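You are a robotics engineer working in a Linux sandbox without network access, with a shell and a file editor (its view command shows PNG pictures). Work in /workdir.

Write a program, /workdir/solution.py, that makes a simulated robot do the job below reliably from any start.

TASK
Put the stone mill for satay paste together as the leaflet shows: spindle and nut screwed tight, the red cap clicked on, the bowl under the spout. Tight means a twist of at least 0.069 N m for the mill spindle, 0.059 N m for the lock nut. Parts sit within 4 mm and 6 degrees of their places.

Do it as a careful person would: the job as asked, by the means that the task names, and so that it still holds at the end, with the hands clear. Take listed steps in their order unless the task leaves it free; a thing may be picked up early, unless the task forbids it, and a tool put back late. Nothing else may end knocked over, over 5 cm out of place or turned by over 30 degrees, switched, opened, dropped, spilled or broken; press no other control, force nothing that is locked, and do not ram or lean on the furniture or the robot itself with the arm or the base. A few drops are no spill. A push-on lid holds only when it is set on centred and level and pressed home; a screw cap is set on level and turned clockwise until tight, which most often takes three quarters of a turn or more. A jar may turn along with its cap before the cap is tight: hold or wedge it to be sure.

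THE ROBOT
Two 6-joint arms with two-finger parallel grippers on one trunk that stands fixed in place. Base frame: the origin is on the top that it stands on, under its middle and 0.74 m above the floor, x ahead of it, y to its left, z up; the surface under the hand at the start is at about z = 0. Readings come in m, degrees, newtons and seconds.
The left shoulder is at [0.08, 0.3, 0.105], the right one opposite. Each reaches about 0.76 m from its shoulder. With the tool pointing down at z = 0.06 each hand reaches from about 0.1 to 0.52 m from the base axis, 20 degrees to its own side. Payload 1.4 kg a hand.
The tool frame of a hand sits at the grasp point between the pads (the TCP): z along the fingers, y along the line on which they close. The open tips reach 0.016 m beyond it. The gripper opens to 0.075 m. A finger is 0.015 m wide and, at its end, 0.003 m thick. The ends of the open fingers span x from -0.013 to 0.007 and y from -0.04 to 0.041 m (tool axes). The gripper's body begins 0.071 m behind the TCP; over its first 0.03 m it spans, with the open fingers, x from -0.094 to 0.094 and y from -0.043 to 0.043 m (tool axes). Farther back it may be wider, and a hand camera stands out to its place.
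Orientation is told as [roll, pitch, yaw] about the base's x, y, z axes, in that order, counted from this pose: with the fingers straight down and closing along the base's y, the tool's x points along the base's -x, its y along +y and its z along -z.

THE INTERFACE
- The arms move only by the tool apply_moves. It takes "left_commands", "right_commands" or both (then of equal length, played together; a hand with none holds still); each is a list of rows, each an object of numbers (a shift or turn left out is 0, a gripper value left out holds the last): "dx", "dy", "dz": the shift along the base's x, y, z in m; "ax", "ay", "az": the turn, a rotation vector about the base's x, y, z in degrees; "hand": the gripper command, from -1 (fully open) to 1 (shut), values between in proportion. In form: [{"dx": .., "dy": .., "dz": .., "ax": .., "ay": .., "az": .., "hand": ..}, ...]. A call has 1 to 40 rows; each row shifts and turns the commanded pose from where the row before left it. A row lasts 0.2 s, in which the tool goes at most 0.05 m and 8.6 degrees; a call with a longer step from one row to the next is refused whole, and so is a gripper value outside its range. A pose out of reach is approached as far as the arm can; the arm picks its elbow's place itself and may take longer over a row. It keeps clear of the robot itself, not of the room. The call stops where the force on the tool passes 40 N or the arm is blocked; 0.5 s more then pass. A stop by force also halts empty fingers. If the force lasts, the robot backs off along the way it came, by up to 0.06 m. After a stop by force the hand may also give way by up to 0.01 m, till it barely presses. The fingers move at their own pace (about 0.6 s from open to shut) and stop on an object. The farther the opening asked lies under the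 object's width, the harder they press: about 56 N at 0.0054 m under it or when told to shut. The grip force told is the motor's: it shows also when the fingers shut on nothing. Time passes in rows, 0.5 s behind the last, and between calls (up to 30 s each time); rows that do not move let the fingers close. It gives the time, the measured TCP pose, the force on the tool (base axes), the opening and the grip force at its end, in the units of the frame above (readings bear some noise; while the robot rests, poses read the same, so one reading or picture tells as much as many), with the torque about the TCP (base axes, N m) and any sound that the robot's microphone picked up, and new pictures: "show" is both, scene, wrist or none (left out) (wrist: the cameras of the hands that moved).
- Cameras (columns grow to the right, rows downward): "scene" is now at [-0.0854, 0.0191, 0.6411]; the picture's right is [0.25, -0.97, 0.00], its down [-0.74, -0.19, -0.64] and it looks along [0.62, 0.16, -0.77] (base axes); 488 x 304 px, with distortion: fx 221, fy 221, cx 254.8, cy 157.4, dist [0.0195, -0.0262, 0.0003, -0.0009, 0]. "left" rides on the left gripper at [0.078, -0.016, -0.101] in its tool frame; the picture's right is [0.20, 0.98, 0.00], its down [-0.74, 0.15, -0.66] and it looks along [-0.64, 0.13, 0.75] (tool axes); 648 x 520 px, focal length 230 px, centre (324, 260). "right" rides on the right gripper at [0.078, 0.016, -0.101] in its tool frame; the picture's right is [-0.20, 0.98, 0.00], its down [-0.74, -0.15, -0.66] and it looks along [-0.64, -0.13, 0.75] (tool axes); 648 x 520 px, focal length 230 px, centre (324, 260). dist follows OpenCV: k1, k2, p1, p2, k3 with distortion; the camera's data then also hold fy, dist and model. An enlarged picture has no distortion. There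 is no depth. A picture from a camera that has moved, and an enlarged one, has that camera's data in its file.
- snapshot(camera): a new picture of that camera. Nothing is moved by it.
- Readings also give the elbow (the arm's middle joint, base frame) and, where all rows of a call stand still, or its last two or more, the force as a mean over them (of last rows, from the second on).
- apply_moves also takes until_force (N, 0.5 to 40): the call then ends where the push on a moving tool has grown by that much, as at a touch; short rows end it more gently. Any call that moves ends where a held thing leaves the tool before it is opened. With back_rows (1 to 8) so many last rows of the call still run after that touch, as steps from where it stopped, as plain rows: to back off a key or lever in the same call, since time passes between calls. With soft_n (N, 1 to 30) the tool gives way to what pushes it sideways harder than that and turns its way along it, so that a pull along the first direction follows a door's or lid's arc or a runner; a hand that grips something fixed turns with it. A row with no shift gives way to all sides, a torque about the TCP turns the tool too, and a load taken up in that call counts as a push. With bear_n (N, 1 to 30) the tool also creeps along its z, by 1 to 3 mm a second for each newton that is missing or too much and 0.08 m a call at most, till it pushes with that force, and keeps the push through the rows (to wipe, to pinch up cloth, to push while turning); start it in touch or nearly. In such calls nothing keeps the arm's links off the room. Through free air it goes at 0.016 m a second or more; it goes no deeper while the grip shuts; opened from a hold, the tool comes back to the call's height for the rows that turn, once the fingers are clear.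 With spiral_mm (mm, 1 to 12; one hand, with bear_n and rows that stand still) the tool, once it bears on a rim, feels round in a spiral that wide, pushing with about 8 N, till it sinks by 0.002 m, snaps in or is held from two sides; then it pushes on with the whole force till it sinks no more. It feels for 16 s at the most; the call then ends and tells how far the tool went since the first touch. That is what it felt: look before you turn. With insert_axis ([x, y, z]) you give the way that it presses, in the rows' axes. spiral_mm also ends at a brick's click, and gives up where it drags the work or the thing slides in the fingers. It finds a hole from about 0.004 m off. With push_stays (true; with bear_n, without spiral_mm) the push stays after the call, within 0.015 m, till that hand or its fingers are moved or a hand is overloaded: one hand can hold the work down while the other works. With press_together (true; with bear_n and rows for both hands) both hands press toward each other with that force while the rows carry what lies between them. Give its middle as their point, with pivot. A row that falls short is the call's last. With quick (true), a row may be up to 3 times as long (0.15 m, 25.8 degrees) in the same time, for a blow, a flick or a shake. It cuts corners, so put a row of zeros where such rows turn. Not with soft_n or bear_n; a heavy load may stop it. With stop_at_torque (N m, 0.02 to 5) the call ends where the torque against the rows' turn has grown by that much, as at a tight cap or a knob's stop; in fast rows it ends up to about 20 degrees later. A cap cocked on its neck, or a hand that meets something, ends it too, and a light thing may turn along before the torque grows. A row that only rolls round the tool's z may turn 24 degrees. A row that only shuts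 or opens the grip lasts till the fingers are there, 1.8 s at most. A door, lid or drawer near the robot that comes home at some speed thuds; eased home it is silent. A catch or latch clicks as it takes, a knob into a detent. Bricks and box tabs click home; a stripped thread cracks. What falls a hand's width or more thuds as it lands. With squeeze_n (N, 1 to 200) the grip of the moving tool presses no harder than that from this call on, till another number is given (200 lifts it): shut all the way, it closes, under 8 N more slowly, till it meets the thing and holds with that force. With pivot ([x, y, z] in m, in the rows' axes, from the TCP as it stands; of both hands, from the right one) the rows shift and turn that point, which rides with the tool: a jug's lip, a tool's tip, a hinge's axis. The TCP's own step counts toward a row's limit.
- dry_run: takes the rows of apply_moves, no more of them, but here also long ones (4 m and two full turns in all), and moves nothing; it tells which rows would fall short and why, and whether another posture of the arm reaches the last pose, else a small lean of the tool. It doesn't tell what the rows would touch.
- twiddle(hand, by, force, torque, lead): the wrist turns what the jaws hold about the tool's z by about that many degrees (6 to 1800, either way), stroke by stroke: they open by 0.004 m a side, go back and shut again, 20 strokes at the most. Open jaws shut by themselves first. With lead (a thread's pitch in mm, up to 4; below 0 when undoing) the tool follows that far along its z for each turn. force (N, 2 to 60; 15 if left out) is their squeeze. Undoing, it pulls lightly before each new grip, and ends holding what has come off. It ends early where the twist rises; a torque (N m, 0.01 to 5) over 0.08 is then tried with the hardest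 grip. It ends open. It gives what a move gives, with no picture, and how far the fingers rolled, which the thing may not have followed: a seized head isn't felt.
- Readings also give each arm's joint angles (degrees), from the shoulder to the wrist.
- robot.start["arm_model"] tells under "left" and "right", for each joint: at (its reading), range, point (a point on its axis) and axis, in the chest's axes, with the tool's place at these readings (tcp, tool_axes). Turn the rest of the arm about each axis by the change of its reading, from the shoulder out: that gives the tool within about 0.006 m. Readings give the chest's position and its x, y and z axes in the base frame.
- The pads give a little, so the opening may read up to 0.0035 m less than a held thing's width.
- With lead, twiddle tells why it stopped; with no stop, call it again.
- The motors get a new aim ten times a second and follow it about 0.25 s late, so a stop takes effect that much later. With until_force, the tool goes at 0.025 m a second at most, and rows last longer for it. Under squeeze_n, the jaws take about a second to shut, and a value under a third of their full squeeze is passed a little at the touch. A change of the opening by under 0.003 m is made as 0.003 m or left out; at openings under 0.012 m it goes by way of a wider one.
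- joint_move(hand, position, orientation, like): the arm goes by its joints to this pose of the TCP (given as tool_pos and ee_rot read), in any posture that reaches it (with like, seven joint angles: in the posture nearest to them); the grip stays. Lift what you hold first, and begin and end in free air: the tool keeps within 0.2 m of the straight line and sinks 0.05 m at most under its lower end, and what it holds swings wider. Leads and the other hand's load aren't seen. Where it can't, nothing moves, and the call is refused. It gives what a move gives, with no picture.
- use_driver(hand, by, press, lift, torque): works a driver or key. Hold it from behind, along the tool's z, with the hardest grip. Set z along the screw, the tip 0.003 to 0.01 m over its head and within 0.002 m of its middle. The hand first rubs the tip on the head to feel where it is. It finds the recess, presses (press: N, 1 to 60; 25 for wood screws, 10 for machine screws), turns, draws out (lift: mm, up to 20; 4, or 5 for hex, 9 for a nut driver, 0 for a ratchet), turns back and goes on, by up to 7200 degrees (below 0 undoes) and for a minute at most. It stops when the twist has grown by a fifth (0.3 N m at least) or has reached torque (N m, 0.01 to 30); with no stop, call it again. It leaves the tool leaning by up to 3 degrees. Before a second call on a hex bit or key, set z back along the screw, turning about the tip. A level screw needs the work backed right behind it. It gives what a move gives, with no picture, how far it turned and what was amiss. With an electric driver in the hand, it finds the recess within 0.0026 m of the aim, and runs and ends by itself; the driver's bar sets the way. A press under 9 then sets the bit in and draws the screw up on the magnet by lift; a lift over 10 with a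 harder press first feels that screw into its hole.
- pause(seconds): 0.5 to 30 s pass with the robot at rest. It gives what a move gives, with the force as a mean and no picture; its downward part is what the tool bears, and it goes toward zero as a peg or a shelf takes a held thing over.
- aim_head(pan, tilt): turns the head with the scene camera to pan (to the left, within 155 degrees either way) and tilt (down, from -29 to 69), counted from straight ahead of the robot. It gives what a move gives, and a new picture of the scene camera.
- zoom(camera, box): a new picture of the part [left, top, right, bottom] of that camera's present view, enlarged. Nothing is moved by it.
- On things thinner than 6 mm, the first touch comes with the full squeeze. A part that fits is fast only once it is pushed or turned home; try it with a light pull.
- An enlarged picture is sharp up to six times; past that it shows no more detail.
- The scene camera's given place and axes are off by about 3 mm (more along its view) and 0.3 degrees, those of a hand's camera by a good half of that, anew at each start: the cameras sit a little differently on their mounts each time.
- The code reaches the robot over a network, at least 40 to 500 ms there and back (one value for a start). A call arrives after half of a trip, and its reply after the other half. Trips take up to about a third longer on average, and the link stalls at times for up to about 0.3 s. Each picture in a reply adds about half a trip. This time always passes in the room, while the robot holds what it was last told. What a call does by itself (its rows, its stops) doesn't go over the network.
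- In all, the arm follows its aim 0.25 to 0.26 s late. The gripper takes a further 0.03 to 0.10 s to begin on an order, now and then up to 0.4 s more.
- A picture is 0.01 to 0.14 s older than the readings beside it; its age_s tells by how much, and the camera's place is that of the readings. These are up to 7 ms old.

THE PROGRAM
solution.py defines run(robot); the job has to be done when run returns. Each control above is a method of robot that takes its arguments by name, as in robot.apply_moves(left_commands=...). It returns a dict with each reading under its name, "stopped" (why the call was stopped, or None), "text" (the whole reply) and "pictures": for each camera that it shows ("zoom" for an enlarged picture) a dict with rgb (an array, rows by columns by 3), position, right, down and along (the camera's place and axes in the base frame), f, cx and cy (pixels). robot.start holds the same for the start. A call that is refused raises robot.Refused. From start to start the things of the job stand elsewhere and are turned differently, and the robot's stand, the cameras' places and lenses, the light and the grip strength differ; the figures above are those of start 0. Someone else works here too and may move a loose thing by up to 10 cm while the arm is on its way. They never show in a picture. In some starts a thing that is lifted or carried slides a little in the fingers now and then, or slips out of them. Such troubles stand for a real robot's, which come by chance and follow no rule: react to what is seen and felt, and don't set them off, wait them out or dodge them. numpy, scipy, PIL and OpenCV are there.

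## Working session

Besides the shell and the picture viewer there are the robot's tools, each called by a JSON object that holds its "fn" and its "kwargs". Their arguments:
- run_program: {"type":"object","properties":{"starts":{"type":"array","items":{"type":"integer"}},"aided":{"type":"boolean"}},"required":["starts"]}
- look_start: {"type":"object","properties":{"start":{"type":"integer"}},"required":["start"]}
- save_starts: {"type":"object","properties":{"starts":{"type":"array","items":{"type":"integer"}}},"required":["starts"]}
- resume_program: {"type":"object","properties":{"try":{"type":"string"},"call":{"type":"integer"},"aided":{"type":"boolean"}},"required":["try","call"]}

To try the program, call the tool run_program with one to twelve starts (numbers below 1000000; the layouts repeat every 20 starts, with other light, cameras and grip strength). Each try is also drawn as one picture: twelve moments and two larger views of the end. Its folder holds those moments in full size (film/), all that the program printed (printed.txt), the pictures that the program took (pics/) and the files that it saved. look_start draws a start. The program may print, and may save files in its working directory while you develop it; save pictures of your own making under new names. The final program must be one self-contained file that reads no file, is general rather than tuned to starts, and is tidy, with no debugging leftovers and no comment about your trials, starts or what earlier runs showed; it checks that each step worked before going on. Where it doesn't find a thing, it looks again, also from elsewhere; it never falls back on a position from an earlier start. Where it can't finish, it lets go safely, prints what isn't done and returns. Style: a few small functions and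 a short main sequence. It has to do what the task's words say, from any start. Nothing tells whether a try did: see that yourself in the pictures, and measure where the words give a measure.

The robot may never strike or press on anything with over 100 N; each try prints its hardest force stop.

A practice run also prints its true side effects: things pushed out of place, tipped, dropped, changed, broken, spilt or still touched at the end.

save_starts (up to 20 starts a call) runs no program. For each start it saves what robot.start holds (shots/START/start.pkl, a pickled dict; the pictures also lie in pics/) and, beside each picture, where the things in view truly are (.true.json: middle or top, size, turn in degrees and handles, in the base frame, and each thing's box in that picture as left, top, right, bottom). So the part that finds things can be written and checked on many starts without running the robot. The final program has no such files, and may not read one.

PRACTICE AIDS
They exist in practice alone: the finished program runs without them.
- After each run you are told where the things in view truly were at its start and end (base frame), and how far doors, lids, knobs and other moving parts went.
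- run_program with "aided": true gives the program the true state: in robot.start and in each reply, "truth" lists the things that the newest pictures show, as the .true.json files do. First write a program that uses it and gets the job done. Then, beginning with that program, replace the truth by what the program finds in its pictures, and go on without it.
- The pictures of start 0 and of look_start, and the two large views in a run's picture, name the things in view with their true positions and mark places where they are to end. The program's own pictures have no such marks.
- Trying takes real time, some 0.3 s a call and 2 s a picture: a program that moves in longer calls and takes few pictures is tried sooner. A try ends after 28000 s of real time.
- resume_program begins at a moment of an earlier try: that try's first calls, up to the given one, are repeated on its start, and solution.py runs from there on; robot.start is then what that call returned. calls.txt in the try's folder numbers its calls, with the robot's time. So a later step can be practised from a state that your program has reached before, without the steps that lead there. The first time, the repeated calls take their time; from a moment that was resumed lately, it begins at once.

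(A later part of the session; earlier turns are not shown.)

```bash
cd /workdir/runs && cat > ../lg.sh <<'E'
#!/bin/sh
# lg.sh RUN FROM TO : short log between call numbers
awk -v a=$2 -v b=$3 '$1>=a && $1<=b' /workdir/runs/$1/log.txt | grep -v "see .* \(board\|mill\) 0.[5-9]" | sed 's/\([0-9]\.[0-9][0-9]\)[0-9]*/\1/g; s/  */ /g; s/Mz [-0-9.]* //' | cut -c1-${4:-150}
E
chmod +x ../lg.sh; for s in 3 14 16; do echo "== $s"; ../lg.sh 018_start$s 0 9999 | grep "PLAN\|STUCK\|SWING\|TIGHTEN\|heard\|: " | cut -c1-130; done; ../lg.sh 018_start3 0 9999 | awk '/PLAN drive peg/{f=1} /PLAN white/{f=0} f' | grep -v " mv " | tail -n +6
```

```text
== 3
28 59s PLAN spindle left cost 0.0 lean 23 [ 13.91 66.99 102. 34.18 -2.83 1.17] seat
44 82s mv l 1 [0. 0. 0.] {'squeeze_n': 40} p [475.1 395.4 62.2] F [-0.2, 1.3, 0.1] o 10.9 37.2 
75 121s mv l 17 [-1.99 1.56 1.36] {'stop_at_torque': 0.12} p [411.6 73.4 148.7] F [-4.3, 3.9, 2.6] o 11.2 38.4 
84 136s TIGHTEN right 19 lean 70
101 162s mv r 1 [0. 0. 0.] {'squeeze_n': 40} p [419.2 66.6 139.4] F [3.1, 0.5, 1.1] o 10.9 35.5 
102 169s mv r 18 [-9.29 8.93 5.86] {'stop_at_torque': 0.12} p [409.8 76.1 143.1] F [-1.0, -10.4, -3.4] o 10.9 35.7 
107 178s mv r 1 [0. 0. 0.] {'squeeze_n': 40} p [419.3 67.8 139.2] F [-2.2, 0.1, -0.9] o 11.2 37.8 
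108 185s mv r 18 [-9.39 7.74 5.56] {'stop_at_torque': 0.12} p [410.5 75.8 143.7] F [2.1, 4.3, 0.9] o 11.2 37.8 
113 195s mv r 1 [0. 0. 0.] {'squeeze_n': 40} p [419.7 66.8 142.4] F [4.3, 1.9, 1.8] o 11.2 37.1 
114 201s mv r 18 [-9.8 8.74 1.87] {'stop_at_torque': 0.12} p [409.8 76.2 145.6] F [-0.4, -8.1, -2.0] o 10.9 36.5 
122 214s mv r 1 [0. 0. 0.] {'squeeze_n': 40} p [419.2 67.3 138.5] F [-2.7, -0.5, -0.4] o 11.2 37.3 
123 221s mv r 18 [-9.3 8.25 5.27] {'stop_at_torque': 0.12} p [411.2 74.3 143. ] F [2.6, 5.0, -0.5] o 11.2 37.2 
129 232s mv r 1 [0. 0. 0.] {'squeeze_n': 40} p [419.1 66.9 140.4] F [4.0, 1.7, 1.0] o 11.2 36.9 
130 239s mv r 18 [-9.2 8.65 2.88] {'stop_at_torque': 0.12} p [410.2 75. 144.1] F [-0.7, -5.1, -0.5] o 11.2 36.7 
142 256s mv r 1 [0. 0. 0.] {'squeeze_n': 40} p [419.6 65. 140.9] F [-3.9, -0.1, 0.4] o 10.9 38.5 
143 263s mv r 18 [-12.07 11.46 1.65] {'stop_at_torque': 0.12} p [407.2 76.8 145.1] F [1.1, -4.4, 0.2] o 10.9 38.8 
148 272s mv r 1 [0. 0. 0.] {'squeeze_n': 40} p [419.3 66.1 139.2] F [-2.7, -2.2, 0.0] o 10.9 37.9 
149 279s mv r 18 [-11.77 10.37 2.85] {'stop_at_torque': 0.12} p [408.7 76.1 142.8] F [-1.6, -9.5, -1.3] o 10.9 37.6 
154 289s mv r 1 [0. 0. 0.] {'squeeze_n': 40} p [420. 64.6 137.6] F [3.1, 0.5, 0.7] o 10.9 37.5 
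155 295s mv r 18 [-12.47 11.87 3.96] {'stop_at_torque': 0.12} p [407.3 76.5 141.3] F [-0.7, -8.6, -0.9] o 10.9 37.0 
162 307s mv r 1 [0. 0. 0.] {'squeeze_n': 40} p [419.5 64.9 138.7] F [-0.6, 0.0, 0.1] o 10.9 37.4 
163 313s mv r 18 [-11.97 11.58 2.36] {'stop_at_torque': 0.12} p [407.4 76.5 142.3] F [0.2, -3.7, 0.1] o 10.9 37.8 
168 323s mv r 1 [0. 0. 0.] {'squeeze_n': 40} p [419.1 65.6 138.1] F [10.7, 0.9, 3.5] o 10.9 38.3 
169 331s mv r 19 [-11.57 10.88 2.47] {'stop_at_torque': 0.12} p [410. 74.7 141.6] F [0.4, 5.3, 0.1] o 10.9 38.4 
176 341s mv r 1 [0. 0. 0.] {'squeeze_n': 40} p [419.8 64.5 134.8] F [-2.5, 0.0, -0.5] o 10.9 39.4 
177 348s mv r 18 [-12.95 12.32 5.46] {'stop_at_torque': 0.12} p [406.8 76.8 138.7] F [-1.0, -8.5, -2.7] o 10.9 40.8 
182 357s mv r 1 [0. 0. 0.] {'squeeze_n': 40} p [419.9 64.9 136.7] F [-3.5, 0.2, 0.1] o 10.9 37.2 
183 364s mv r 18 [-13.05 11.92 3.06] {'stop_at_torque': 0.12} p [408.3 76.1 140.5] F [-2.8, -10.2, -0.8] o 10.9 37.3 
190 377s mv r 1 [0. 0. 0.] {'squeeze_n': 40} p [420.2 64. 136.6] F [-4.2, -0.3, -0.4] o 11.2 36.2 
191 384s mv r 18 [-13.35 12.83 2.67] {'stop_at_torque': 0.12} p [406.6 76.8 140.9] F [-0.2, -7.5, -0.7] o 10.9 36.4 
197 394s mv r 1 [0. 0. 0.] {'squeeze_n': 40} p [419.9 64.5 135.9] F [-2.0, 0.7, 0.0] o 10.9 38.8 
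198 401s mv r 18 [-13.05 12.33 2.87] {'stop_at_torque': 0.12} p [406.9 76.8 139.9] F [0.3, -7.0, -1.2] o 10.9 38.6 
203 411s mv r 1 [0. 0. 0.] {'squeeze_n': 40} p [419.6 64.9 135.6] F [1.7, 1.2, 1.0] o 10.9 38.6 
204 418s mv r 18 [-12.75 11.94 2.68] {'stop_at_torque': 0.12} p [409.2 75.1 139.2] F [-2.1, -10.8, -1.7] o 10.9 38.7 
211 429s mv r 1 [0. 0. 0.] {'squeeze_n': 40} p [420.4 63.9 133.8] F [1.3, 1.6, 2.3] o 10.9 38.5 
212 431s mv r 18 [-13.56 13.19 3.71] {'stop_at_torque': 0.12} p [416.4 65. 132.8] F [-2.5, -2.5, 0.1] o 10.9 38.1 stopped in row 5
222 444s mv r 1 [0. 0. 0.] {'squeeze_n': 40} p [419.9 64. 132.8] F [0.9, 1.0, 0.0] o 10.9 38.1 
223 445s mv r 18 [-13.06 13.09 4.71] {'stop_at_torque': 0.12} p [419. 64.7 132.4] F [-4.3, -2.5, 0.5] o 10.9 37.4 stopped in row 2
230 458s PLAN brass ring right cost 2.1 lean 45 [ 71.31 48.09 116.6 57.75 -15.25 15.61] seat
246 482s mv r 1 [0. 0. 0.] {'squeeze_n': 40} p [277. 229.1 33.2] F [-1.7, -7.6, 0.1] o 24.1 35.6 
296 546s PLAN upper stone left cost 1.9 lean 45 [ 43.38 71.57 91.97 5.45 -45.14 104.89] seat
306 561s mv l 1 [0. 0. 0.] {'squeeze_n': 200} p [347.8 450.5 63.3] F [0.8, 1.5, 0.5] o 50.7 60.5 
355 622s PLAN crank arm left cost 0.8 lean 52 [-68. 48.33 126.16 19.09 -41.46 78.98] seat
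371 647s mv l 1 [0. 0. 0.] {'squeeze_n': 40} p [ 171.2 -185.1 61.6] F [0.8, -0.1, 0.8] o 6.8 47.1 
411 700s PLAN drive peg left cost 1.4 lean 38 [-16.19 65.13 101.21 51.68 -4.21 1.41] seat
426 721s mv l 1 [0. 0. 0.] {'squeeze_n': 40} p [525.6 151.9 69.8] F [0.8, -0.6, -0.6] o 14.6 37.2 
497 802s PLAN white washer right cost 1.2 lean 45 [ 70.14 59.6 98.38 62.39 -21.28 22.57] seat
517 832s mv r 1 [0. 0. 0.] {'squeeze_n': 40} p [273.5 165.5 33.5] F [0.3, 1.0, -0.3] o 23.5 35.0 
562 887s PLAN lock nut right cost 1.2 lean 45 [ 73.36 67.27 83.87 67.85 22.67 -24.9 ] seat
580 915s mv r 1 [0. 0. 0.] {'squeeze_n': 20} p [143.7 155. 19.3] F [0.0, -1.3, -0.4] o 25.8 17.1 
621 966s mv r 12 [-4.95 4.37 1.03] {'stop_at_torque': 0.12} p [412.1 71. 190.6] F [-2.6, -4.8, -0.9] o 25.5 16.3 
630 981s TIGHTEN left 17 lean 40
641 999s mv l 1 [0. 0. 0.] {'squeeze_n': 20} p [409.2 70.8 195.8] F [-3.1, 2.6, 0.4] o 25.5 17.5 
642 1004s mv l 16 [3.39 8.22 0.15] {'stop_at_torque': 0.12} p [413.3 80.7 197.1] F [-3.8, -0.3, 1.0] o 25.5 18.2 
648 1016s mv l 1 [0. 0. 0.] {'squeeze_n': 20} p [408.8 70.2 193.4] F [-0.4, 0.9, -0.4] o 25.5 17.9 
649 1021s mv l 16 [3.79 8.82 2.11] {'stop_at_torque': 0.12} p [413.2 80.5 195.4] F [1.8, -0.9, 1.6] o 25.5 17.6 
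654 1030s mv l 1 [0. 0. 0.] {'squeeze_n': 20} p [409.3 70.2 192.3] F [-0.3, 0.9, -0.4] o 25.5 16.7 
655 1036s mv l 16 [3.29 8.81 2.76] {'stop_at_torque': 0.12} p [412.9 79.7 193.9] F [-6.0, 1.5, -3.9] o 25.5 17.4 
660 1045s mv l 1 [0. 0. 0.] {'squeeze_n': 20} p [410.4 70.8 191.4] F [2.2, -1.7, 1.9] o 25.5 16.6 
661 1051s mv l 16 [2.19 8.21 3.22] {'stop_at_torque': 0.12} p [412.6 78.6 193.1] F [-3.4, 0.1, -2.6] o 25.5 17.3 
666 1060s mv l 1 [0. 0. 0.] {'squeeze_n': 20} p [410.2 70.9 190.1] F [0.6, 0.7, -0.3] o 25.5 17.4 
667 1066s mv l 16 [2.39 8.1 4.08] {'stop_at_torque': 0.12} p [412.9 78.8 192. ] F [-6.2, -0.1, -5.4] o 25.5 16.5 
675 1078s mv l 1 [0. 0. 0.] {'squeeze_n': 20} p [410. 70.7 191.3] F [-1.9, 2.5, 0.8] o 25.5 16.2 
676 1083s mv l 16 [2.53 7.75 2.57] {'stop_at_torque': 0.12} p [412.7 79.6 193.3] F [-0.8, -0.3, 0.4] o 25.5 16.8 
681 1092s mv l 1 [0. 0. 0.] {'squeeze_n': 20} p [410.2 70.5 191.1] F [1.2, 0.6, 0.8] o 25.5 17.1 
682 1098s mv l 16 [2.33 7.95 2.32] {'stop_at_torque': 0.12} p [411.9 77.5 192.9] F [2.3, -1.2, 1.5] o 25.5 17.5 
688 1109s mv l 1 [0. 0. 0.] {'squeeze_n': 20} p [410.1 70.8 190.5] F [-0.4, -0.2, 0.2] o 25.5 18.1 
689 1113s mv l 16 [2.43 7.64 2.48] {'stop_at_torque': 0.12} p [412.9 79.6 192.1] F [-4.1, 0.7, -3.7] o 25.5 17.5 
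694 1123s mv l 1 [0. 0. 0.] {'squeeze_n': 20} p [410.1 70.4 189.5] F [-0.1, 1.6, -0.5] o 25.5 17.0 
695 1128s mv l 16 [2.42 8.04 3.04] {'stop_at_torque': 0.12} p [413. 78.8 191.4] F [-5.6, 0.1, -4.6] o 25.5 17.0 
700 1138s mv l 1 [0. 0. 0.] {'squeeze_n': 20} p [410.3 70.5 188.8] F [0.0, 0.9, -0.5] o 25.5 16.6 
701 1144s mv l 17 [2.22 7.93 3.3 ] {'stop_at_torque': 0.12} p [413. 78.5 190.5] F [0.8, -0.1, -0.4] o 25.5 16.4 
708 1154s mv l 1 [0. 0. 0.] {'squeeze_n': 20} p [409.5 70.1 189.7] F [0.4, -2.0, 2.3] o 25.5 16.9 
709 1160s mv l 16 [2.77 8.84 1.66] {'stop_at_torque': 0.12} p [412.2 78.8 190.9] F [-3.9, 1.2, -0.1] o 25.5 17.3 
714 1169s mv l 1 [0. 0. 0.] {'squeeze_n': 20} p [410.2 70.7 188.7] F [-1.3, 2.9, 0.5] o 25.5 16.9 
715 1174s mv l 16 [2.06 8.24 2.22] {'stop_at_torque': 0.12} p [412.8 78.6 190.7] F [-6.4, 0.1, -4.8] o 25.5 17.0 
720 1184s mv l 1 [0. 0. 0.] {'squeeze_n': 20} p [409.1 69.9 187.4] F [-1.1, 2.3, 0.3] o 25.5 17.0 
721 1189s mv l 16 [3.16 9.03 3.08] {'stop_at_torque': 0.12} p [412.7 79.2 189.3] F [-4.9, 0.8, -4.7] o 25.5 16.4 
727 1200s mv l 1 [0. 0. 0.] {'squeeze_n': 20} p [409.5 70.2 187. ] F [-0.1, -0.2, 0.6] o 25.5 16.7 
728 1206s mv l 16 [2.76 8.73 3.04] {'stop_at_torque': 0.12} p [412.6 79.4 188.7] F [-3.1, 0.4, -3.0] o 25.5 17.0 
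733 1215s mv l 1 [0. 0. 0.] {'squeeze_n': 20} p [409.9 70.5 186.3] F [1.4, -1.4, 3.5] o 25.5 17.4 
734 1221s mv l 16 [2.36 8.42 3.3 ] {'stop_at_torque': 0.12} p [413.2 79. 187.9] F [-6.3, -0.5, -4.6] o 25.5 17.0 
741 1231s mv l 1 [0. 0. 0.] {'squeeze_n': 20} p [408.9 69.9 187.7] F [-0.4, 0.9, 0.2] o 25.5 18.0 
742 1237s mv l 17 [ 2.75 10.46 1.57] {'stop_at_torque': 0.12} p [412.5 80. 189.2] F [-3.6, 1.3, 0.4] o 25.5 17.5 
747 1247s mv l 1 [0. 0. 0.] {'squeeze_n': 20} p [408.9 69.8 185.4] F [-1.8, 2.0, -0.4] o 25.5 17.2 
748 1252s mv l 16 [ 2.74 10.55 3.43] {'stop_at_torque': 0.12} p [412.9 80.2 187.2] F [-5.4, 0.5, -3.0] o 25.5 17.3 
753 1261s mv l 1 [0. 0. 0.] {'squeeze_n': 20} p [408.7 69.4 185.7] F [-1.6, 2.8, -0.4] o 25.5 17.5 
754 1265s mv l 16 [ 2.94 10.95 2.69] {'stop_at_torque': 0.12} p [408.2 74.7 188. ] F [0.0, 0.5, -1.1] o 25.5 17.3 stopped in row 8
760 1273s mv l 1 [0. 0. 0.] {'squeeze_n': 20} p [408.6 70.2 186.1] F [-0.3, -1.0, 1.3] o 26.2 16.8 
761 1275s mv l 17 [ 3.04 10.15 2.29] {'stop_at_torque': 0.12} p [408. 70.9 186.1] F [-1.7, 1.3, 0.1] o 26.2 16.6 stopped in row 3 
768 1286s PLAN crank grip right cost 0.1 lean 38 [29.7 95.93 58.87 61.71 -3.59 4.03] seat
778 1300s mv r 1 [0. 0. 0.] {'squeeze_n': 40} p [ 345.4 -142.1 39.7] F [-2.7, -3.0, -0.1] o 22.8 35.2 
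812 1338s STUCK crank grip 52.19
843 1375s PLAN red cap right cost 1.6 lean 45 [ 42.09 106.77 42.07 75.19 2.45 -2.32] seat
855 1392s mv r 1 [0. 0. 0.] {'squeeze_n': 40} p [277.1 -97.4 22.5] F [0.4, 0.9, 0.4] o 16.7 35.4 
894 1437s mv r 2 [-0.01 0.06 -8. ] p [336.8 20.7 217.5] F [-3.3, -3.4, 10.2] o 16.7 35.6 heard: snap
904 1449s mv r 3 [-0.01 0.06 -8. ] p [330.2 84.5 220.4] F [-1.3, -1.6, 0.0] o 17.0 36.3 stops so far: 1 | stopped in row 3 (right 
904 1449s red cap: it does not click
905 1450s mv r 1 [-1.45 5.5 -4.28] p [330.5 88.3 219. ] F [-0.5, -0.8, 2.6] o 17.0 36.1 stops so far: 1
906 1451s mv r 5 [ 0.09 -0.39 50. ] p [330. 73.6 227.5] F [-1.3, -2.6, -7.1] o 16.7 35.2 stops so far: 1
907 1457s mv r 20 [ -64.64 15.6 -171.21] p [333.9 114.4 216.7] F [-0.1, -1.7, -0.4] o 16.7 35.0 stops so far: 2 | stopped in row 2
907 1457s red cap: the arm was stopped on its way
908 1458s mv r 1 [-2.62 5.14 -4.47] p [333.3 116.6 215.6] F [-0.6, -5.3, 0.8] o 16.7 35.1 stops so far: 2
909 1460s mv r 5 [ 0.12 -0.4 50.01] p [329.8 106.5 220.8] F [-1.8, -6.7, -8.2] o 16.7 35.4 stops so far: 2
910 1465s mv r 20 [ -64.44 -17.3 -164.51] p [333.5 114.5 216.2] F [-0.5, -1.5, 0.0] o 16.7 35.0 stops so far: 3 | stopped in row 2
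910 1465s red cap: the arm was stopped on its way
911 1466s mv r 1 [-2.67 5.06 -4.44] p [333.2 117.6 215.4] F [-0.4, -3.2, 1.0] o 16.7 35.2 stops so far: 3
912 1468s mv r 5 [ 0.12 -0.4 50.01] p [329.9 108.2 220.4] F [-1.3, -6.9, -6.8] o 16.7 35.3 stops so far: 3
913 1474s mv r 20 [ -64.54 -19. -164.11] p [333.5 116.1 215.5] F [-0.7, -0.2, 0.5] o 16.7 34.6 stops so far: 4 | stopped in row 20
913 1474s red cap: the arm was stopped on its way
== 14
28 67s PLAN spindle left cost 0.0 lean 45 [-0.86 83.7 70.96 68.13 0.96 1.03] seat
45 96s mv l 1 [0. 0. 0.] {'squeeze_n': 40} p [470.3 294.7 52.4] F [1.7, -0.1, 0.6] o 10.9 33.2 
81 153s mv l 17 [ 2.7 1.13 -3.3 ] {'stop_at_torque': 0.12} p [418.8 -20.2 144.3] F [4.8, -2.1, 6.3] o 10.9 33.7 
90 171s TIGHTEN left 19 lean 70
106 198s mv l 1 [0. 0. 0.] {'squeeze_n': 40} p [412.1 -22.9 145.8] F [-1.3, 5.6, 0.3] o 10.9 34.5 
107 204s mv l 18 [10.72 8.5 -2.9 ] {'stop_at_torque': 0.12} p [422.1 -15.9 140.6] F [-7.4, 0.5, 0.3] o 10.9 34.5 
113 216s mv l 1 [0. 0. 0.] {'squeeze_n': 40} p [411.9 -23.3 146. ] F [1.1, -2.1, 0.7] o 11.1 33.1 
114 224s mv l 18 [10.91 8.89 -3.59] {'stop_at_torque': 0.12} p [422. -15.9 140.5] F [0.6, 0.2, 0.0] o 11.1 32.7 
119 235s mv l 1 [0. 0. 0.] {'squeeze_n': 40} p [412.1 -23.3 144.7] F [-0.2, 2.6, 0.4] o 11.1 34.6 
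120 242s mv l 18 [10.71 8.89 -2.79] {'stop_at_torque': 0.12} p [422. -16.2 139.5] F [-2.4, -2.2, 0.0] o 11.1 34.5 
125 253s mv l 1 [0. 0. 0.] {'squeeze_n': 40} p [412. -23.3 146.2] F [1.0, 0.8, 2.6] o 10.9 33.5 
126 260s mv l 18 [10.81 8.88 -4.78] {'stop_at_torque': 0.12} p [421.9 -16.6 141.1] F [-7.1, -2.1, -0.2] o 10.9 33.7 
131 271s mv l 1 [0. 0. 0.] {'squeeze_n': 40} p [411.7 -23.6 145.6] F [0.4, 2.4, 0.3] o 11.1 34.8 
132 278s mv l 18 [11.1 9.18 -4.68] {'stop_at_torque': 0.12} p [422. -16.1 140.1] F [-4.4, -0.7, 0.5] o 10.9 34.4 
140 293s mv l 1 [0. 0. 0.] {'squeeze_n': 40} p [410.2 -24.3 138.3] F [0.3, 2.1, -0.4] o 10.9 34.3 
141 300s mv l 18 [12.99 11.75 0.89] {'stop_at_torque': 0.12} p [422.1 -14.2 133.4] F [-5.7, -2.1, 0.4] o 10.9 35.0 
146 311s mv l 1 [0. 0. 0.] {'squeeze_n': 40} p [409.1 -24.5 143.5] F [0.5, 3.8, 0.3] o 10.9 34.4 
147 318s mv l 18 [14.09 11.94 -4.81] {'stop_at_torque': 0.12} p [422.1 -14.3 138.2] F [-6.8, 1.0, -0.2] o 10.9 34.4 
152 329s mv l 1 [0. 0. 0.] {'squeeze_n': 40} p [409.1 -24.5 141.4] F [0.9, -3.0, 0.3] o 10.9 34.0 
153 337s mv l 18 [14.09 11.94 -3.2 ] {'stop_at_torque': 0.12} p [422.3 -13.3 136.6] F [6.0, 0.2, 1.7] o 10.9 33.7 
158 348s mv l 1 [0. 0. 0.] {'squeeze_n': 40} p [410.8 -23.8 140.8] F [0.5, -2.5, 1.3] o 10.9 34.2 
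159 355s mv l 18 [12.38 11.24 -3.1 ] {'stop_at_torque': 0.12} p [422.2 -15.3 135.5] F [-9.1, -0.5, 0.0] o 10.9 33.8 
165 367s mv l 1 [0. 0. 0.] {'squeeze_n': 40} p [409.8 -24.3 136.6] F [0.0, 1.2, 0.4] o 10.9 35.6 
166 374s mv l 18 [13.38 11.73 0.61] {'stop_at_torque': 0.12} p [422.1 -14. 131.6] F [-5.5, 0.2, -0.8] o 10.9 36.0 
173 387s mv l 1 [0. 0. 0.] {'squeeze_n': 40} p [410.2 -23.5 139.1] F [-0.3, -2.3, 0.1] o 11.1 34.5 
174 394s mv l 18 [12.95 10.17 -0.93] {'stop_at_torque': 0.12} p [422.2 -14.3 134.2] F [-10.2, 0.6, 0.6] o 11.1 34.4 
180 406s mv l 1 [0. 0. 0.] {'squeeze_n': 40} p [410.3 -23.6 141.2] F [-0.4, 0.1, 0.1] o 10.9 34.6 
181 414s mv l 18 [12.85 10.26 -3.52] {'stop_at_torque': 0.12} p [422.1 -14.4 136.1] F [-7.3, -0.7, 0.2] o 10.9 34.8 
186 425s mv l 1 [0. 0. 0.] {'squeeze_n': 40} p [410.9 -23.6 140.5] F [-0.4, 3.6, 0.1] o 10.9 33.3 
187 433s mv l 18 [12.25 10.26 -3.32] {'stop_at_torque': 0.12} p [421.6 -15.5 135.3] F [-8.3, -0.6, 0.0] o 10.9 33.3 
192 444s mv l 1 [0. 0. 0.] {'squeeze_n': 40} p [409.6 -23.9 141. ] F [-1.3, 2.6, 0.1] o 10.9 34.3 
193 451s mv l 18 [13.54 10.56 -4.31] {'stop_at_torque': 0.12} p [421.5 -15.1 135.6] F [-7.4, 1.2, -0.3] o 10.9 34.4 
199 464s mv l 1 [0. 0. 0.] {'squeeze_n': 40} p [410.2 -24. 139.7] F [1.5, -2.6, 1.1] o 11.1 34.9 
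200 471s mv l 18 [12.94 10.65 -3.51] {'stop_at_torque': 0.12} p [422.1 -14.6 134.4] F [-9.4, -1.0, -0.3] o 11.1 34.5 
208 485s mv l 1 [0. 0. 0.] {'squeeze_n': 40} p [411.2 -23.3 139.3] F [-1.5, 4.7, 0.3] o 10.9 34.3 
209 487s mv l 18 [12.09 8.59 -3.37] {'stop_at_torque': 0.12} p [411.5 -19.6 133.4] F [-1.8, 4.5, -0.8] o 10.9 34.5 stopped in row 
214 495s mv l 1 [0. 0. 0.] {'squeeze_n': 40} p [411.9 -23. 139.1] F [0.3, 1.3, 0.1] o 11.1 32.7 
< truncated lines 150-241 >
...ie as it did
== 16
26 56s PLAN spindle left cost 0.0 lean 30 [ 5.62 74.49 89.66 45.33 1.81 -2.17] seat
40 76s mv l 1 [0. 0. 0.] {'squeeze_n': 40} p [473.2 344.2 58.7] F [-0.3, 0.8, -0.3] o 10.8 35.5 
76 122s mv l 17 [ 1.42 -0.79 -0.01] {'stop_at_torque': 0.12} p [415.4 23.8 146.5] F [-4.0, 3.1, 3.9] o 11.2 37.3 
85 137s TIGHTEN left 19 lean 70
104 163s mv l 1 [0. 0. 0.] {'squeeze_n': 40} p [407.6 21.5 143.4] F [-0.3, -0.2, -0.7] o 11.0 34.1 
105 170s mv l 18 [13.32 12.09 1.66] {'stop_at_torque': 0.12} p [420. 33.2 142.7] F [-6.3, -0.1, -0.1] o 11.0 34.3 
110 179s mv l 1 [0. 0. 0.] {'squeeze_n': 40} p [406.5 20.9 143.7] F [-0.2, 0.1, -0.8] o 10.8 38.9 
111 186s mv l 18 [14.42 12.69 0.87] {'stop_at_torque': 0.12} p [420.1 33.5 143.5] F [-5.7, -1.1, -0.5] o 11.0 35.2 
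116 196s mv l 1 [0. 0. 0.] {'squeeze_n': 40} p [408. 21.5 143.6] F [-0.3, 0.1, 1.1] o 11.0 38.1 
117 202s mv l 18 [12.93 12.09 0.47] {'stop_at_torque': 0.12} p [419.5 31.7 143.9] F [6.3, 2.5, 2.0] o 11.0 38.6 
125 215s mv l 1 [0. 0. 0.] {'squeeze_n': 40} p [408.1 21.9 143.8] F [0.1, 0.3, 0.2] o 11.0 38.9 
126 222s mv l 18 [12.83 11.69 -0.22] {'stop_at_torque': 0.12} p [419.6 32.5 143.7] F [0.3, -1.8, -1.3] o 11.0 38.7 
132 232s mv l 1 [0. 0. 0.] {'squeeze_n': 40} p [407.7 21.6 140.9] F [0.5, 3.1, 0.4] o 11.0 36.6 
133 239s mv l 18 [13.23 11.99 2.18] {'stop_at_torque': 0.12} p [419.9 32.7 140.7] F [-9.0, -1.9, -0.1] o 11.0 36.5 
140 250s mv l 1 [0. 0. 0.] {'squeeze_n': 40} p [406.5 20.8 142.8] F [0.4, 0.9, 0.0] o 10.8 38.7 
141 256s mv l 18 [14.46 14.65 -0.12] {'stop_at_torque': 0.12} p [419.2 32.8 141.9] F [-8.3, -1.6, 0.4] o 11.0 39.1 
146 266s mv l 1 [0. 0. 0.] {'squeeze_n': 40} p [406.5 20.8 141.8] F [0.1, 2.4, -0.4] o 11.0 34.6 
147 273s mv l 18 [14.46 14.65 0.39] {'stop_at_torque': 0.12} p [419.9 33.5 141.4] F [-6.7, -1.7, 0.9] o 11.0 34.3 
152 282s mv l 1 [0. 0. 0.] {'squeeze_n': 40} p [405.8 20.3 140.2] F [0.1, 2.6, -0.2] o 10.8 38.2 
153 290s mv l 18 [15.16 15.15 1.49] {'stop_at_torque': 0.12} p [420.2 34.4 140. ] F [-4.4, -0.5, -0.1] o 10.8 38.7 
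158 299s mv l 1 [0. 0. 0.] {'squeeze_n': 40} p [406.3 20.7 140.2] F [0.4, 1.2, 0.8] o 11.0 36.4 
159 306s mv l 18 [14.66 14.75 1. ] {'stop_at_torque': 0.12} p [420.2 34.2 139.5] F [-9.2, -2.7, -0.7] o 11.0 36.8 
164 315s mv l 1 [0. 0. 0.] {'squeeze_n': 40} p [406.8 20.9 140.6] F [0.6, 0.5, 0.8] o 10.8 34.7 
165 323s mv l 18 [14.16 14.55 0.1 ] {'stop_at_torque': 0.12} p [419.5 32.8 139.8] F [-9.0, -1.7, -0.3] o 11.0 35.7 
172 333s mv l 1 [0. 0. 0.] {'squeeze_n': 40} p [406.2 20.4 137.1] F [-0.5, 8.5, 0.4] o 11.0 37.4 
173 339s mv l 18 [14.92 13.35 3.13] {'stop_at_torque': 0.12} p [419.8 33.6 137.3] F [-5.3, 0.7, -2.3] o 11.0 37.6 
178 349s mv l 1 [0. 0. 0.] {'squeeze_n': 40} p [407.4 21. 140.4] F [-0.7, -0.7, 1.4] o 11.0 39.2 
179 355s mv l 18 [13.72 12.75 -0.66] {'stop_at_torque': 0.12} p [419.4 32. 139.8] F [-3.0, -1.1, -0.6] o 11.0 38.5 
187 369s mv l 1 [0. 0. 0.] {'squeeze_n': 40} p [407.2 21.2 138.1] F [0.7, 2.5, 0.5] o 11.0 37.0 
188 376s mv l 18 [13.92 12.55 1.14] {'stop_at_torque': 0.12} p [419.6 32.9 137.6] F [-6.7, -0.9, -0.9] o 11.0 37.5 
193 385s mv l 1 [0. 0. 0.] {'squeeze_n': 40} p [407.9 21.5 137.8] F [-0.2, 1.0, 0.1] o 11.0 36.0 
194 392s mv l 18 [13.22 12.25 0.95] {'stop_at_torque': 0.12} p [419.3 32. 137.6] F [-6.3, 0.2, 0.6] o 11.0 36.8 
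200 402s mv l 1 [0. 0. 0.] {'squeeze_n': 40} p [407.8 21.6 139. ] F [0.5, 1.1, 0.5] o 11.0 39.2 
201 410s mv l 18 [13.32 12.15 -0.75] {'stop_at_torque': 0.12} p [418.2 30.5 138.3] F [-1.9, 0.6, 0.3] o 11.0 38.4 
209 421s mv l 1 [0. 0. 0.] {'squeeze_n': 40} p [407.1 21.7 136.9] F [-0.8, 0.0, -0.3] o 10.8 39.1 
210 423s mv l 18 [14.1 11.55 1.61] {'stop_at_torque': 0.12} p [406.9 25.3 135.8] F [-1.3, 2.9, -0.3] o 10.8 38.5 stopped in row 4 
217 432s mv l 1 [0. 0. 0.] {'squeeze_n': 40} p [407.9 22.1 140.6] F [2.2, -7.0, 0.6] o 11.0 38.7 
218 433s mv l 18 [13.3 11.15 -2.09] {'stop_at_torque': 0.12} p [407.9 22.9 140.1] F [0.6, 5.3, 0.1] o 10.8 37.9 stopped in row 2 (
225 443s PLAN brass ring right cost 2.0 lean 52 [ 70.84 59.23 92.89 72.72 -23.18 17.75] seat
240 466s mv r 1 [0. 0. 0.] {'squeeze_n': 40} p [280.9 171.8 21.6] F [-0.3, 1.2, 1.2] o 24.4 34.0 
291 530s PLAN upper stone left cost 2.6 lean 45 [ 37.27 88.88 71.58 13.52 -45.11 99.18] seat
304 548s mv l 1 [0. 0. 0.] {'squeeze_n': 200} p [309.1 377.9 61. ] F [-1.1, -0.9, 0.5] o 51.6 58.1 
360 615s SWING upper stone left -30.28 0.0
377 639s mv l 1 [0. 0. 0.] {'squeeze_n': 20} p [415.2 27. 153.3] F [-0.6, 0.2, 0.1] o 51.2 17.6 
386 652s PLAN crank arm right cost 2.3 lean 38 [ 36.6 96.94 67.3 15.46 -36.28 82.65] seat
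398 669s mv r 1 [0. 0. 0.] {'squeeze_n': 40} p [ 279.6 -216.6 64.1] F [1.2, 0.3, 1.7] o 6.8 49.1 
436 716s SWING crank arm left -60.49 0.0
455 745s mv l 1 [0. 0. 0.] {'squeeze_n': 20} p [334.2 -14.5 192. ] F [-0.2, 0.3, -0.1] o 7.0 18.2 
464 759s PLAN drive peg left cost 1.1 lean 52 [13.79 72.07 79.79 79.95 4.63 -2.17] seat
481 783s mv l 1 [0. 0. 0.] {'squeeze_n': 40} p [528.8 426.6 55. ] F [0.6, 0.4, -0.6] o 14.6 33.9 
505 807s STUCK drive peg 12.73
558 858s PLAN white washer left cost 1.3 lean 38 [-43.13 107.76 47.5 61.44 7.48 -8.72] seat
570 876s mv l 1 [0. 0. 0.] {'squeeze_n': 40} p [272.8 122.6 32.5] F [0.5, 0.0, 0.4] o 23.8 34.3 
613 927s PLAN lock nut right cost 1.2 lean 45 [ 64.71 45.37 119.63 54.62 -14.05 13.66] seat
629 951s mv r 1 [0. 0. 0.] {'squeeze_n': 20} p [330.9 199.3 17.4] F [-2.9, -6.5, -0.1] o 25.8 15.5 
658 982s STUCK lock nut 16.06
683 1006s STUCK lock nut 16.38
711 1038s mv r 14 [-3.56 1.4 -1.74] {'stop_at_torque': 0.12} p [415.2 14.4 181.8] F [-2.8, -3.8, 0.5] o 25.6 16.2 
720 1052s TIGHTEN left 18 lean 71
737 1076s mv l 1 [0. 0. 0.] {'squeeze_n': 20} p [408.6 22.8 185.2] F [-1.1, 1.3, 0.9] o 25.6 16.3 
738 1083s mv l 17 [8.55 9.09 4.06] {'stop_at_torque': 0.12} p [419. 32.9 185. ] F [-4.3, 0.3, -1.7] o 25.6 16.4 
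744 1095s mv l 1 [0. 0. 0.] {'squeeze_n': 20} p [407.6 21.9 188.3] F [-0.1, 1.7, -0.9] o 25.8 16.8 
745 1101s mv l 17 [9.55 9.99 0.49] {'stop_at_torque': 0.12} p [418.2 31.9 187.5] F [-6.2, -0.5, 0.5] o 25.6 16.2 
752 1113s mv l 1 [0. 0. 0.] {'squeeze_n': 20} p [407.6 21.9 185.8] F [0.3, -2.2, 0.9] o 26.2 15.7 
753 1119s mv l 17 [9.55 9.99 2.52] {'stop_at_torque': 0.12} p [418.9 33.6 184.9] F [-5.0, -0.2, -2.2] o 26.0 17.0 
758 1128s mv l 1 [0. 0. 0.] {'squeeze_n': 20} p [408.9 22.3 187. ] F [1.8, -1.5, 0.4] o 26.0 16.4 
759 1135s mv l 17 [8.25 9.59 0.85] {'stop_at_torque': 0.12} p [418.1 30.9 186.1] F [-6.9, -1.9, 0.5] o 26.0 15.6 
765 1146s mv l 1 [0. 0. 0.] {'squeeze_n': 20} p [408.4 22. 187.2] F [0.9, 3.9, 0.6] o 26.0 16.2 
766 1152s mv l 17 [8.75 9.89 0.19] {'stop_at_torque': 0.12} p [419. 33.6 186.6] F [-5.3, -1.8, 0.6] o 25.6 16.7 
773 1162s mv l 1 [0. 0. 0.] {'squeeze_n': 20} p [406.9 21.4 187.5] F [0.0, 2.7, -0.2] o 25.6 15.5 
774 1169s mv l 17 [10.52 13.02 0. ] {'stop_at_torque': 0.12} p [418.5 34.2 186.6] F [-3.6, -1.4, 0.4] o 25.6 16.2 
779 1178s mv l 1 [0. 0. 0.] {'squeeze_n': 20} p [406.6 21. 187.1] F [-0.7, 3.1, -0.8] o 26.0 17.2 
780 1185s mv l 17 [10.82 13.42 -0.06] {'stop_at_torque': 0.12} p [418.6 34.9 186.8] F [-5.4, -0.9, -0.6] o 25.6 16.7 
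785 1194s mv l 1 [0. 0. 0.] {'squeeze_n': 20} p [405.8 20.5 186.1] F [0.4, 3.7, 0.3] o 26.0 16.9 
786 1201s mv l 17 [11.62 13.91 0.47] {'stop_at_torque': 0.12} p [418.8 35.3 185.6] F [-5.4, -0.8, -0.5] o 25.8 16.2 
794 1214s mv l 1 [0. 0. 0.] {'squeeze_n': 20} p [406.1 21.8 185.8] F [0.5, -0.6, 0.3] o 26.0 16.4 
795 1220s mv l 17 [11.32 12.61 0.3 ] {'stop_at_torque': 0.12} p [418.7 34.9 185.1] F [-6.9, -0.6, 0.1] o 26.0 16.0 
804 1234s mv l 1 [0. 0. 0.] {'squeeze_n': 20} p [405.5 20.8 186.9] F [1.4, -3.8, 1.7] o 26.0 16.0 
805 1242s mv l 17 [11.92 13.61 -1.27] {'stop_at_torque': 0.12} p [419.1 35.5 185.8] F [-4.6, -0.5, 0.3] o 26.0 16.4 
813 1253s mv l 1 [0. 0. 0.] {'squeeze_n': 20} p [406.2 21.1 186.2] F [0.5, -1.9, 0.4] o 25.8 16.1 
814 1260s mv l 17 [11.17 13.64 -1.29] {'stop_at_torque': 0.12} p [418.6 34.6 185.2] F [-3.9, -0.6, 0.6] o 25.6 16.2 
821 1272s mv l 1 [0. 0. 0.] {'squeeze_n': 20} p [405.3 20.4 183.4] F [-0.4, 4.9, -0.5] o 25.6 16.1 
822 1280s mv l 17 [12.07 14.34 1.04] {'stop_at_torque': 0.12} p [418.7 35.2 183.3] F [0.0, -0.1, 0.8] o 25.6 16.5 
828 1290s mv l 1 [0. 0. 0.] {'squeeze_n': 20} p [406.5 22. 184.6] F [-2.2, -1.3, 0.0] o 25.8 17.8 
829 1297s mv l 17 [10.87 12.73 -0.63] {'stop_at_torque': 0.12} p [418.3 34.7 183.2] F [-5.0, -2.2, 0.0] o 25.6 16.4 
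835 1308s mv l 1 [0. 0. 0.] {'squeeze_n': 20} p [406.3 21. 182.6] F [-0.2, 1.3, 0.1] o 26.0 16.9 
836 1315s mv l 17 [11.07 13.73 0.9 ] {'stop_at_torque': 0.12} p [419.1 35.8 181.8] F [-7.1, -1.3, -0.4] o 25.6 17.0 
841 1324s mv l 1 [0. 0. 0.] {'squeeze_n': 20} p [405.9 20.8 183.3] F [-1.6, 8.4, 0.3] o 26.0 17.1 
842 1331s mv l 17 [11.47 13.93 -0.27] {'stop_at_torque': 0.12} p [419. 34.6 182.5] F [-7.4, -0.3, -0.2] o 25.6 16.3 
851 1344s mv l 1 [0. 0. 0.] {'squeeze_n': 20} p [406.1 21.1 183.3] F [-1.2, 7.8, 0.6] o 26.0 17.3 
852 1351s mv l 17 [11.31 13.25 -0.33] {'stop_at_torque': 0.12} p [418.4 34.6 182.6] F [-5.1, 0.0, 0.3] o 25.6 16.7 
858 1361s mv l 1 [0. 0. 0.] {'squeeze_n': 20} p [406.2 21.4 178.6] F [0.7, 1.8, 0.2] o 26.2 16.0 
859 1369s mv l 17 [11.21 12.95 3.9 ] {'stop_at_torque': 0.12} p [415.1 36.9 177.6] F [2.1, -0.9, 1.3] o 25.8 16.9 stopped in row 1
866 1380s mv l 1 [0. 0. 0.] {'squeeze_n': 20} p [407.6 22.5 182.6] F [-0.1, 7.3, -0.6] o 26.0 17.5 
867 1382s mv l 17 [ 9.81 11.85 -0.1 ] {'stop_at_torque': 0.12} p [404.2 23.8 182. ] F [-0.7, 2.3, 1.0] o 25.6 15.7 stopped in row 
874 1392s PLAN crank grip right cost 0.1 lean 52 [ 3.5 83.55 61.72 83.53 2.77 -3.56] seat
888 1411s mv r 1 [0. 0. 0.] {'squeeze_n': 40} p [ 467.8 -269.5 31.3] F [-0.3, 0.6, 0.4] o 22.6 39.1 
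924 1453s PLAN red cap left cost 1.7 lean 45 [-70.12 67.4 84.73 72.32 4.02 -2.98] seat
939 1476s mv l 1 [0. 0. 0.] {'squeeze_n': 40} p [ 232.7 -152.8 29.2] F [-1.3, 0.4, -0.1] o 16.8 34.7 
972 1511s mv l 2 [-0.03 -0.07 -8. ] p [414.7 -65.6 219.8] F [-0.7, 1.4, 10.0] o 16.6 34.3 heard: snap
984 1525s red cap: it does not click
987 1535s mv l 29 [-149.88 -49.54 -164.02] p [273.1 -99.6 101.9] F [-0.4, 0.8, 0.3] o 15.6 33.3 heard: pop
1012 1557s STUCK red cap 5.50
1031 1573s STUCK red cap 6.08
1055 1594s STUCK red cap 5.83
1081 1618s STUCK red cap 5.60
1101 1635s STUCK red cap 5.66
1126 1658s STUCK red cap 5.85
1151 1681s STUCK red cap 5.78
1176 1704s STUCK red cap 5.95
1180 1710s red cap: it does not go in
1183 1720s mv l 31 [-20.12 177.89 -13.5 ] p [252.4 69.3 77.8] F [0.7, -0.4, 0.2] o 0.0 33.9 stopped in row 30 (left hand): the hel
1183 1720s red cap: the arm was stopped on its way
430 728s see left f700 crank arm 0.20 [ 0. -0. 0. -0. 0. -0.] MISS
431 728s see scene f1180 drive peg 0.74 [-0.63 0.91 -0.2 0.23 0.2 -0.01] 
431 728s see scene f1180 crank arm 0.29 [-0. 0. 0. 0. -0. -0.] MISS
440 740s see left f700 drive peg 0.90 [ 0.48 -0.52 0.04 -0.53 -0.47 -0. ] 
440 740s see left f700 mill 0.18 [-0. -0. 0. -0. 0. -0.] MISS
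440 740s see left f700 crank arm 0.09 [-0. 0. -0. -0. 0. 0.] MISS
441 740s see scene f1180 drive peg 0.80 [-0.46 0.68 -0.2 -0.03 -0.03 -0.05] 
441 740s see scene f1180 crank arm 0.28 [ 0. -0. 0. -0. -0. -0.] MISS
450 751s see left f700 drive peg 0.89 [ 0.18 -0.13 0.12 0.08 -0.05 -0. ] 
450 751s see left f700 mill 0.19 [ 0. 0. 0. -0. 0. 0.] MISS
450 751s see left f700 crank arm 0.12 [-0. 0. 0. 0. 0. 0.] MISS
451 751s see scene f1180 drive peg 0.82 [-0.12 0.59 -0.41 -0.08 0.02 -0.05] 
451 751s see scene f1180 crank arm 0.27 [-0. -0. 0. -0. -0. -0.] MISS
452 754s TRUTH drive peg [0.41, 0.03, 0.18] 163.0 5 belief [417.24 34.19 187.53] out 41.1 spin -108.1
453 755s feed 7.94 -3.05 [-0.46 1.41 0. -0.1 -0.31 -0.2 ]
454 756s feed -0.39 -4.14 [ 1.12 -0.14 -0. -0.18 -0.37 -0.1 ]
456 756s see left f700 drive peg 0.85 [ 0.34 -0.51 -0.15 -0.91 -0.58 -0. ] 
456 756s see left f700 mill 0.29 [ 0. 0. 0. 0. -0. -0.] MISS
456 756s see left f700 crank arm 0.20 [ 0. -0. 0. 0. -0. 0.] MISS
457 756s see scene f1180 drive peg 0.77 [-0.24 0.57 -0.23 0.19 0.18 -0.02] 
457 756s see scene f1180 crank arm 0.32 [-0. 0. -0. -0. -0. -0.] MISS
457 756s TRUTH drive peg [0.41, 0.03, 0.17] 161.0 5 belief [416.01 35. 172.08] out 25.7 spin -108.2
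459 756s see left f700 drive peg 0.87 [ 0.14 -0.15 -0.05 0.11 0.01 -0. ] 
459 756s see left f700 mill 0.35 [-0. 0. 0. 0. -0. 0.] MISS
459 756s see left f700 upper stone 0.38 [-0. 0. 0. -0. 0. -0.] MISS
460 756s see scene f1180 drive peg 0.76 [-0.12 0.24 -0.09 0.09 0.07 -0. ] 
460 756s see scene f1180 upper stone 0.64 [-0.05 0.03 -0. 0.01 0.01 -0.29] 
469 769s see left f700 drive peg 0.78 [ 0.06 -0.01 0.23 0.41 0.19 -0. ] 
469 769s see left f700 upper stone 0.61 [-0.15 0.34 -0.01 -0.02 -0.06 0.05] 
470 769s see scene f1180 drive peg 0.68 [ 0.61 -0.92 0.2 -0.51 -0.33 0. ] 
470 769s see scene f1180 upper stone 0.64 [ 0. -0.01 -0. 0. 0. -0.02] 
479 780s see left f700 drive peg 0.80 [-0.29 0.52 -0.05 0.41 0.21 -0. ] 
479 780s see left f700 upper stone 0.68 [-0.14 0.03 0.13 -0.03 -0.04 0.02] 
480 780s see scene f1180 drive peg 0.54 [ 0.5 -0.73 0.13 -0.38 -0.22 -0.01] 
480 780s see scene f1180 upper stone 0.62 [ 0.01 -0.01 -0. 0. 0. -0.01] 
481 782s TRUTH drive peg [0.41, 0.03, 0.16] 159.0 1 belief [415.3 37.31 160.32] out 13.7 spin -110.0
482 784s feed 11.24 -0.81 [-0.29 -0.27 0. 0.16 0.67 -0.02]
483 785s feed 7.93 1.86 [ 0.27 -0.47 0. -0.1 0.51 -0.03]
484 786s feed 0.21 2.08 [ 0.22 -0.07 0. -0.25 -0.01 -0.06]
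485 787s feed -1.16 6.61 [-1.54 -0.45 -0. 0.36 0.54 0.28]
486 789s feed -1.87 11.86 [-1.44 1.07 -0. 0.48 0.53 0.11]
487 790s feed -2.37 17.33 [-2.2 1.45 -0. 0.61 0.7 -0.02]
489 790s see left f700 drive peg 0.60 [ 0.5 -0.87 -0.07 -0.99 -0.57 0. ] 
489 790s see left f700 mill 0.00 [ 0. 0. 0. 0. -0. -0.] MISS
489 790s see left f700 upper stone 0.71 [ 0.1 0.17 -0.07 -0.03 -0.01 -0.01] 
490 790s see scene f1180 drive peg 0.00 [-0. -0. -0. -0. 0. 0.] MISS
490 790s see scene f1180 upper stone 0.61 [ 0.1 0. -0.01 0. 0. 0.12] 
490 790s TRUTH drive peg [0.41, 0.03, 0.14] 157.0 2 belief [416.59 36.33 145.29] out -1.3 spin -110.0
495 796s see left f400 upper stone 0.66 [-0.77 -0.09 0.16 0. -0.05 0.07] 
495 796s see left f400 crank arm 0.30 [-0. 0. 0. 0. 0. 0.] MISS
495 796s see left f400 crank arm 0.64 [ -0.52 0.04 0.77 1.85 3.05 -30.63] 
495 796s see left f400 drive peg 0.82 [-0.5 -0.23 -0.56 -0.13 0.23 0.76] 
497 802s see scene f1182 upper stone 0.82 [ 0.04 -0.06 -0.01 0.01 0. -0.26] 
497 802s see scene f1182 crank arm 0.75 [ 0.08 -0.08 -0.09 0.19 0.02 -0.06] 
497 802s see scene f1182 drive peg 0.80 [ 0.1 -0.11 0.06 0.07 0.09 -0.04] 
497 802s TRUTH upper stone [0.41, 0.07, 0.12] -87.0 0 belief [413.63 75.08 123.49] out -0.3 spin 3.0
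497 802s TRUTH crank arm [0.39, 0.03, 0.18] -116.0 7 belief [392.89 31. 180.41] out 3.3 spin -26.6
497 802s TRUTH drive peg [0.41, 0.03, 0.14] 155.0 2 belief [415.5 37.36 146.06] out -0.5 spin -110.0
497 802s SAVED p5 call 497
```

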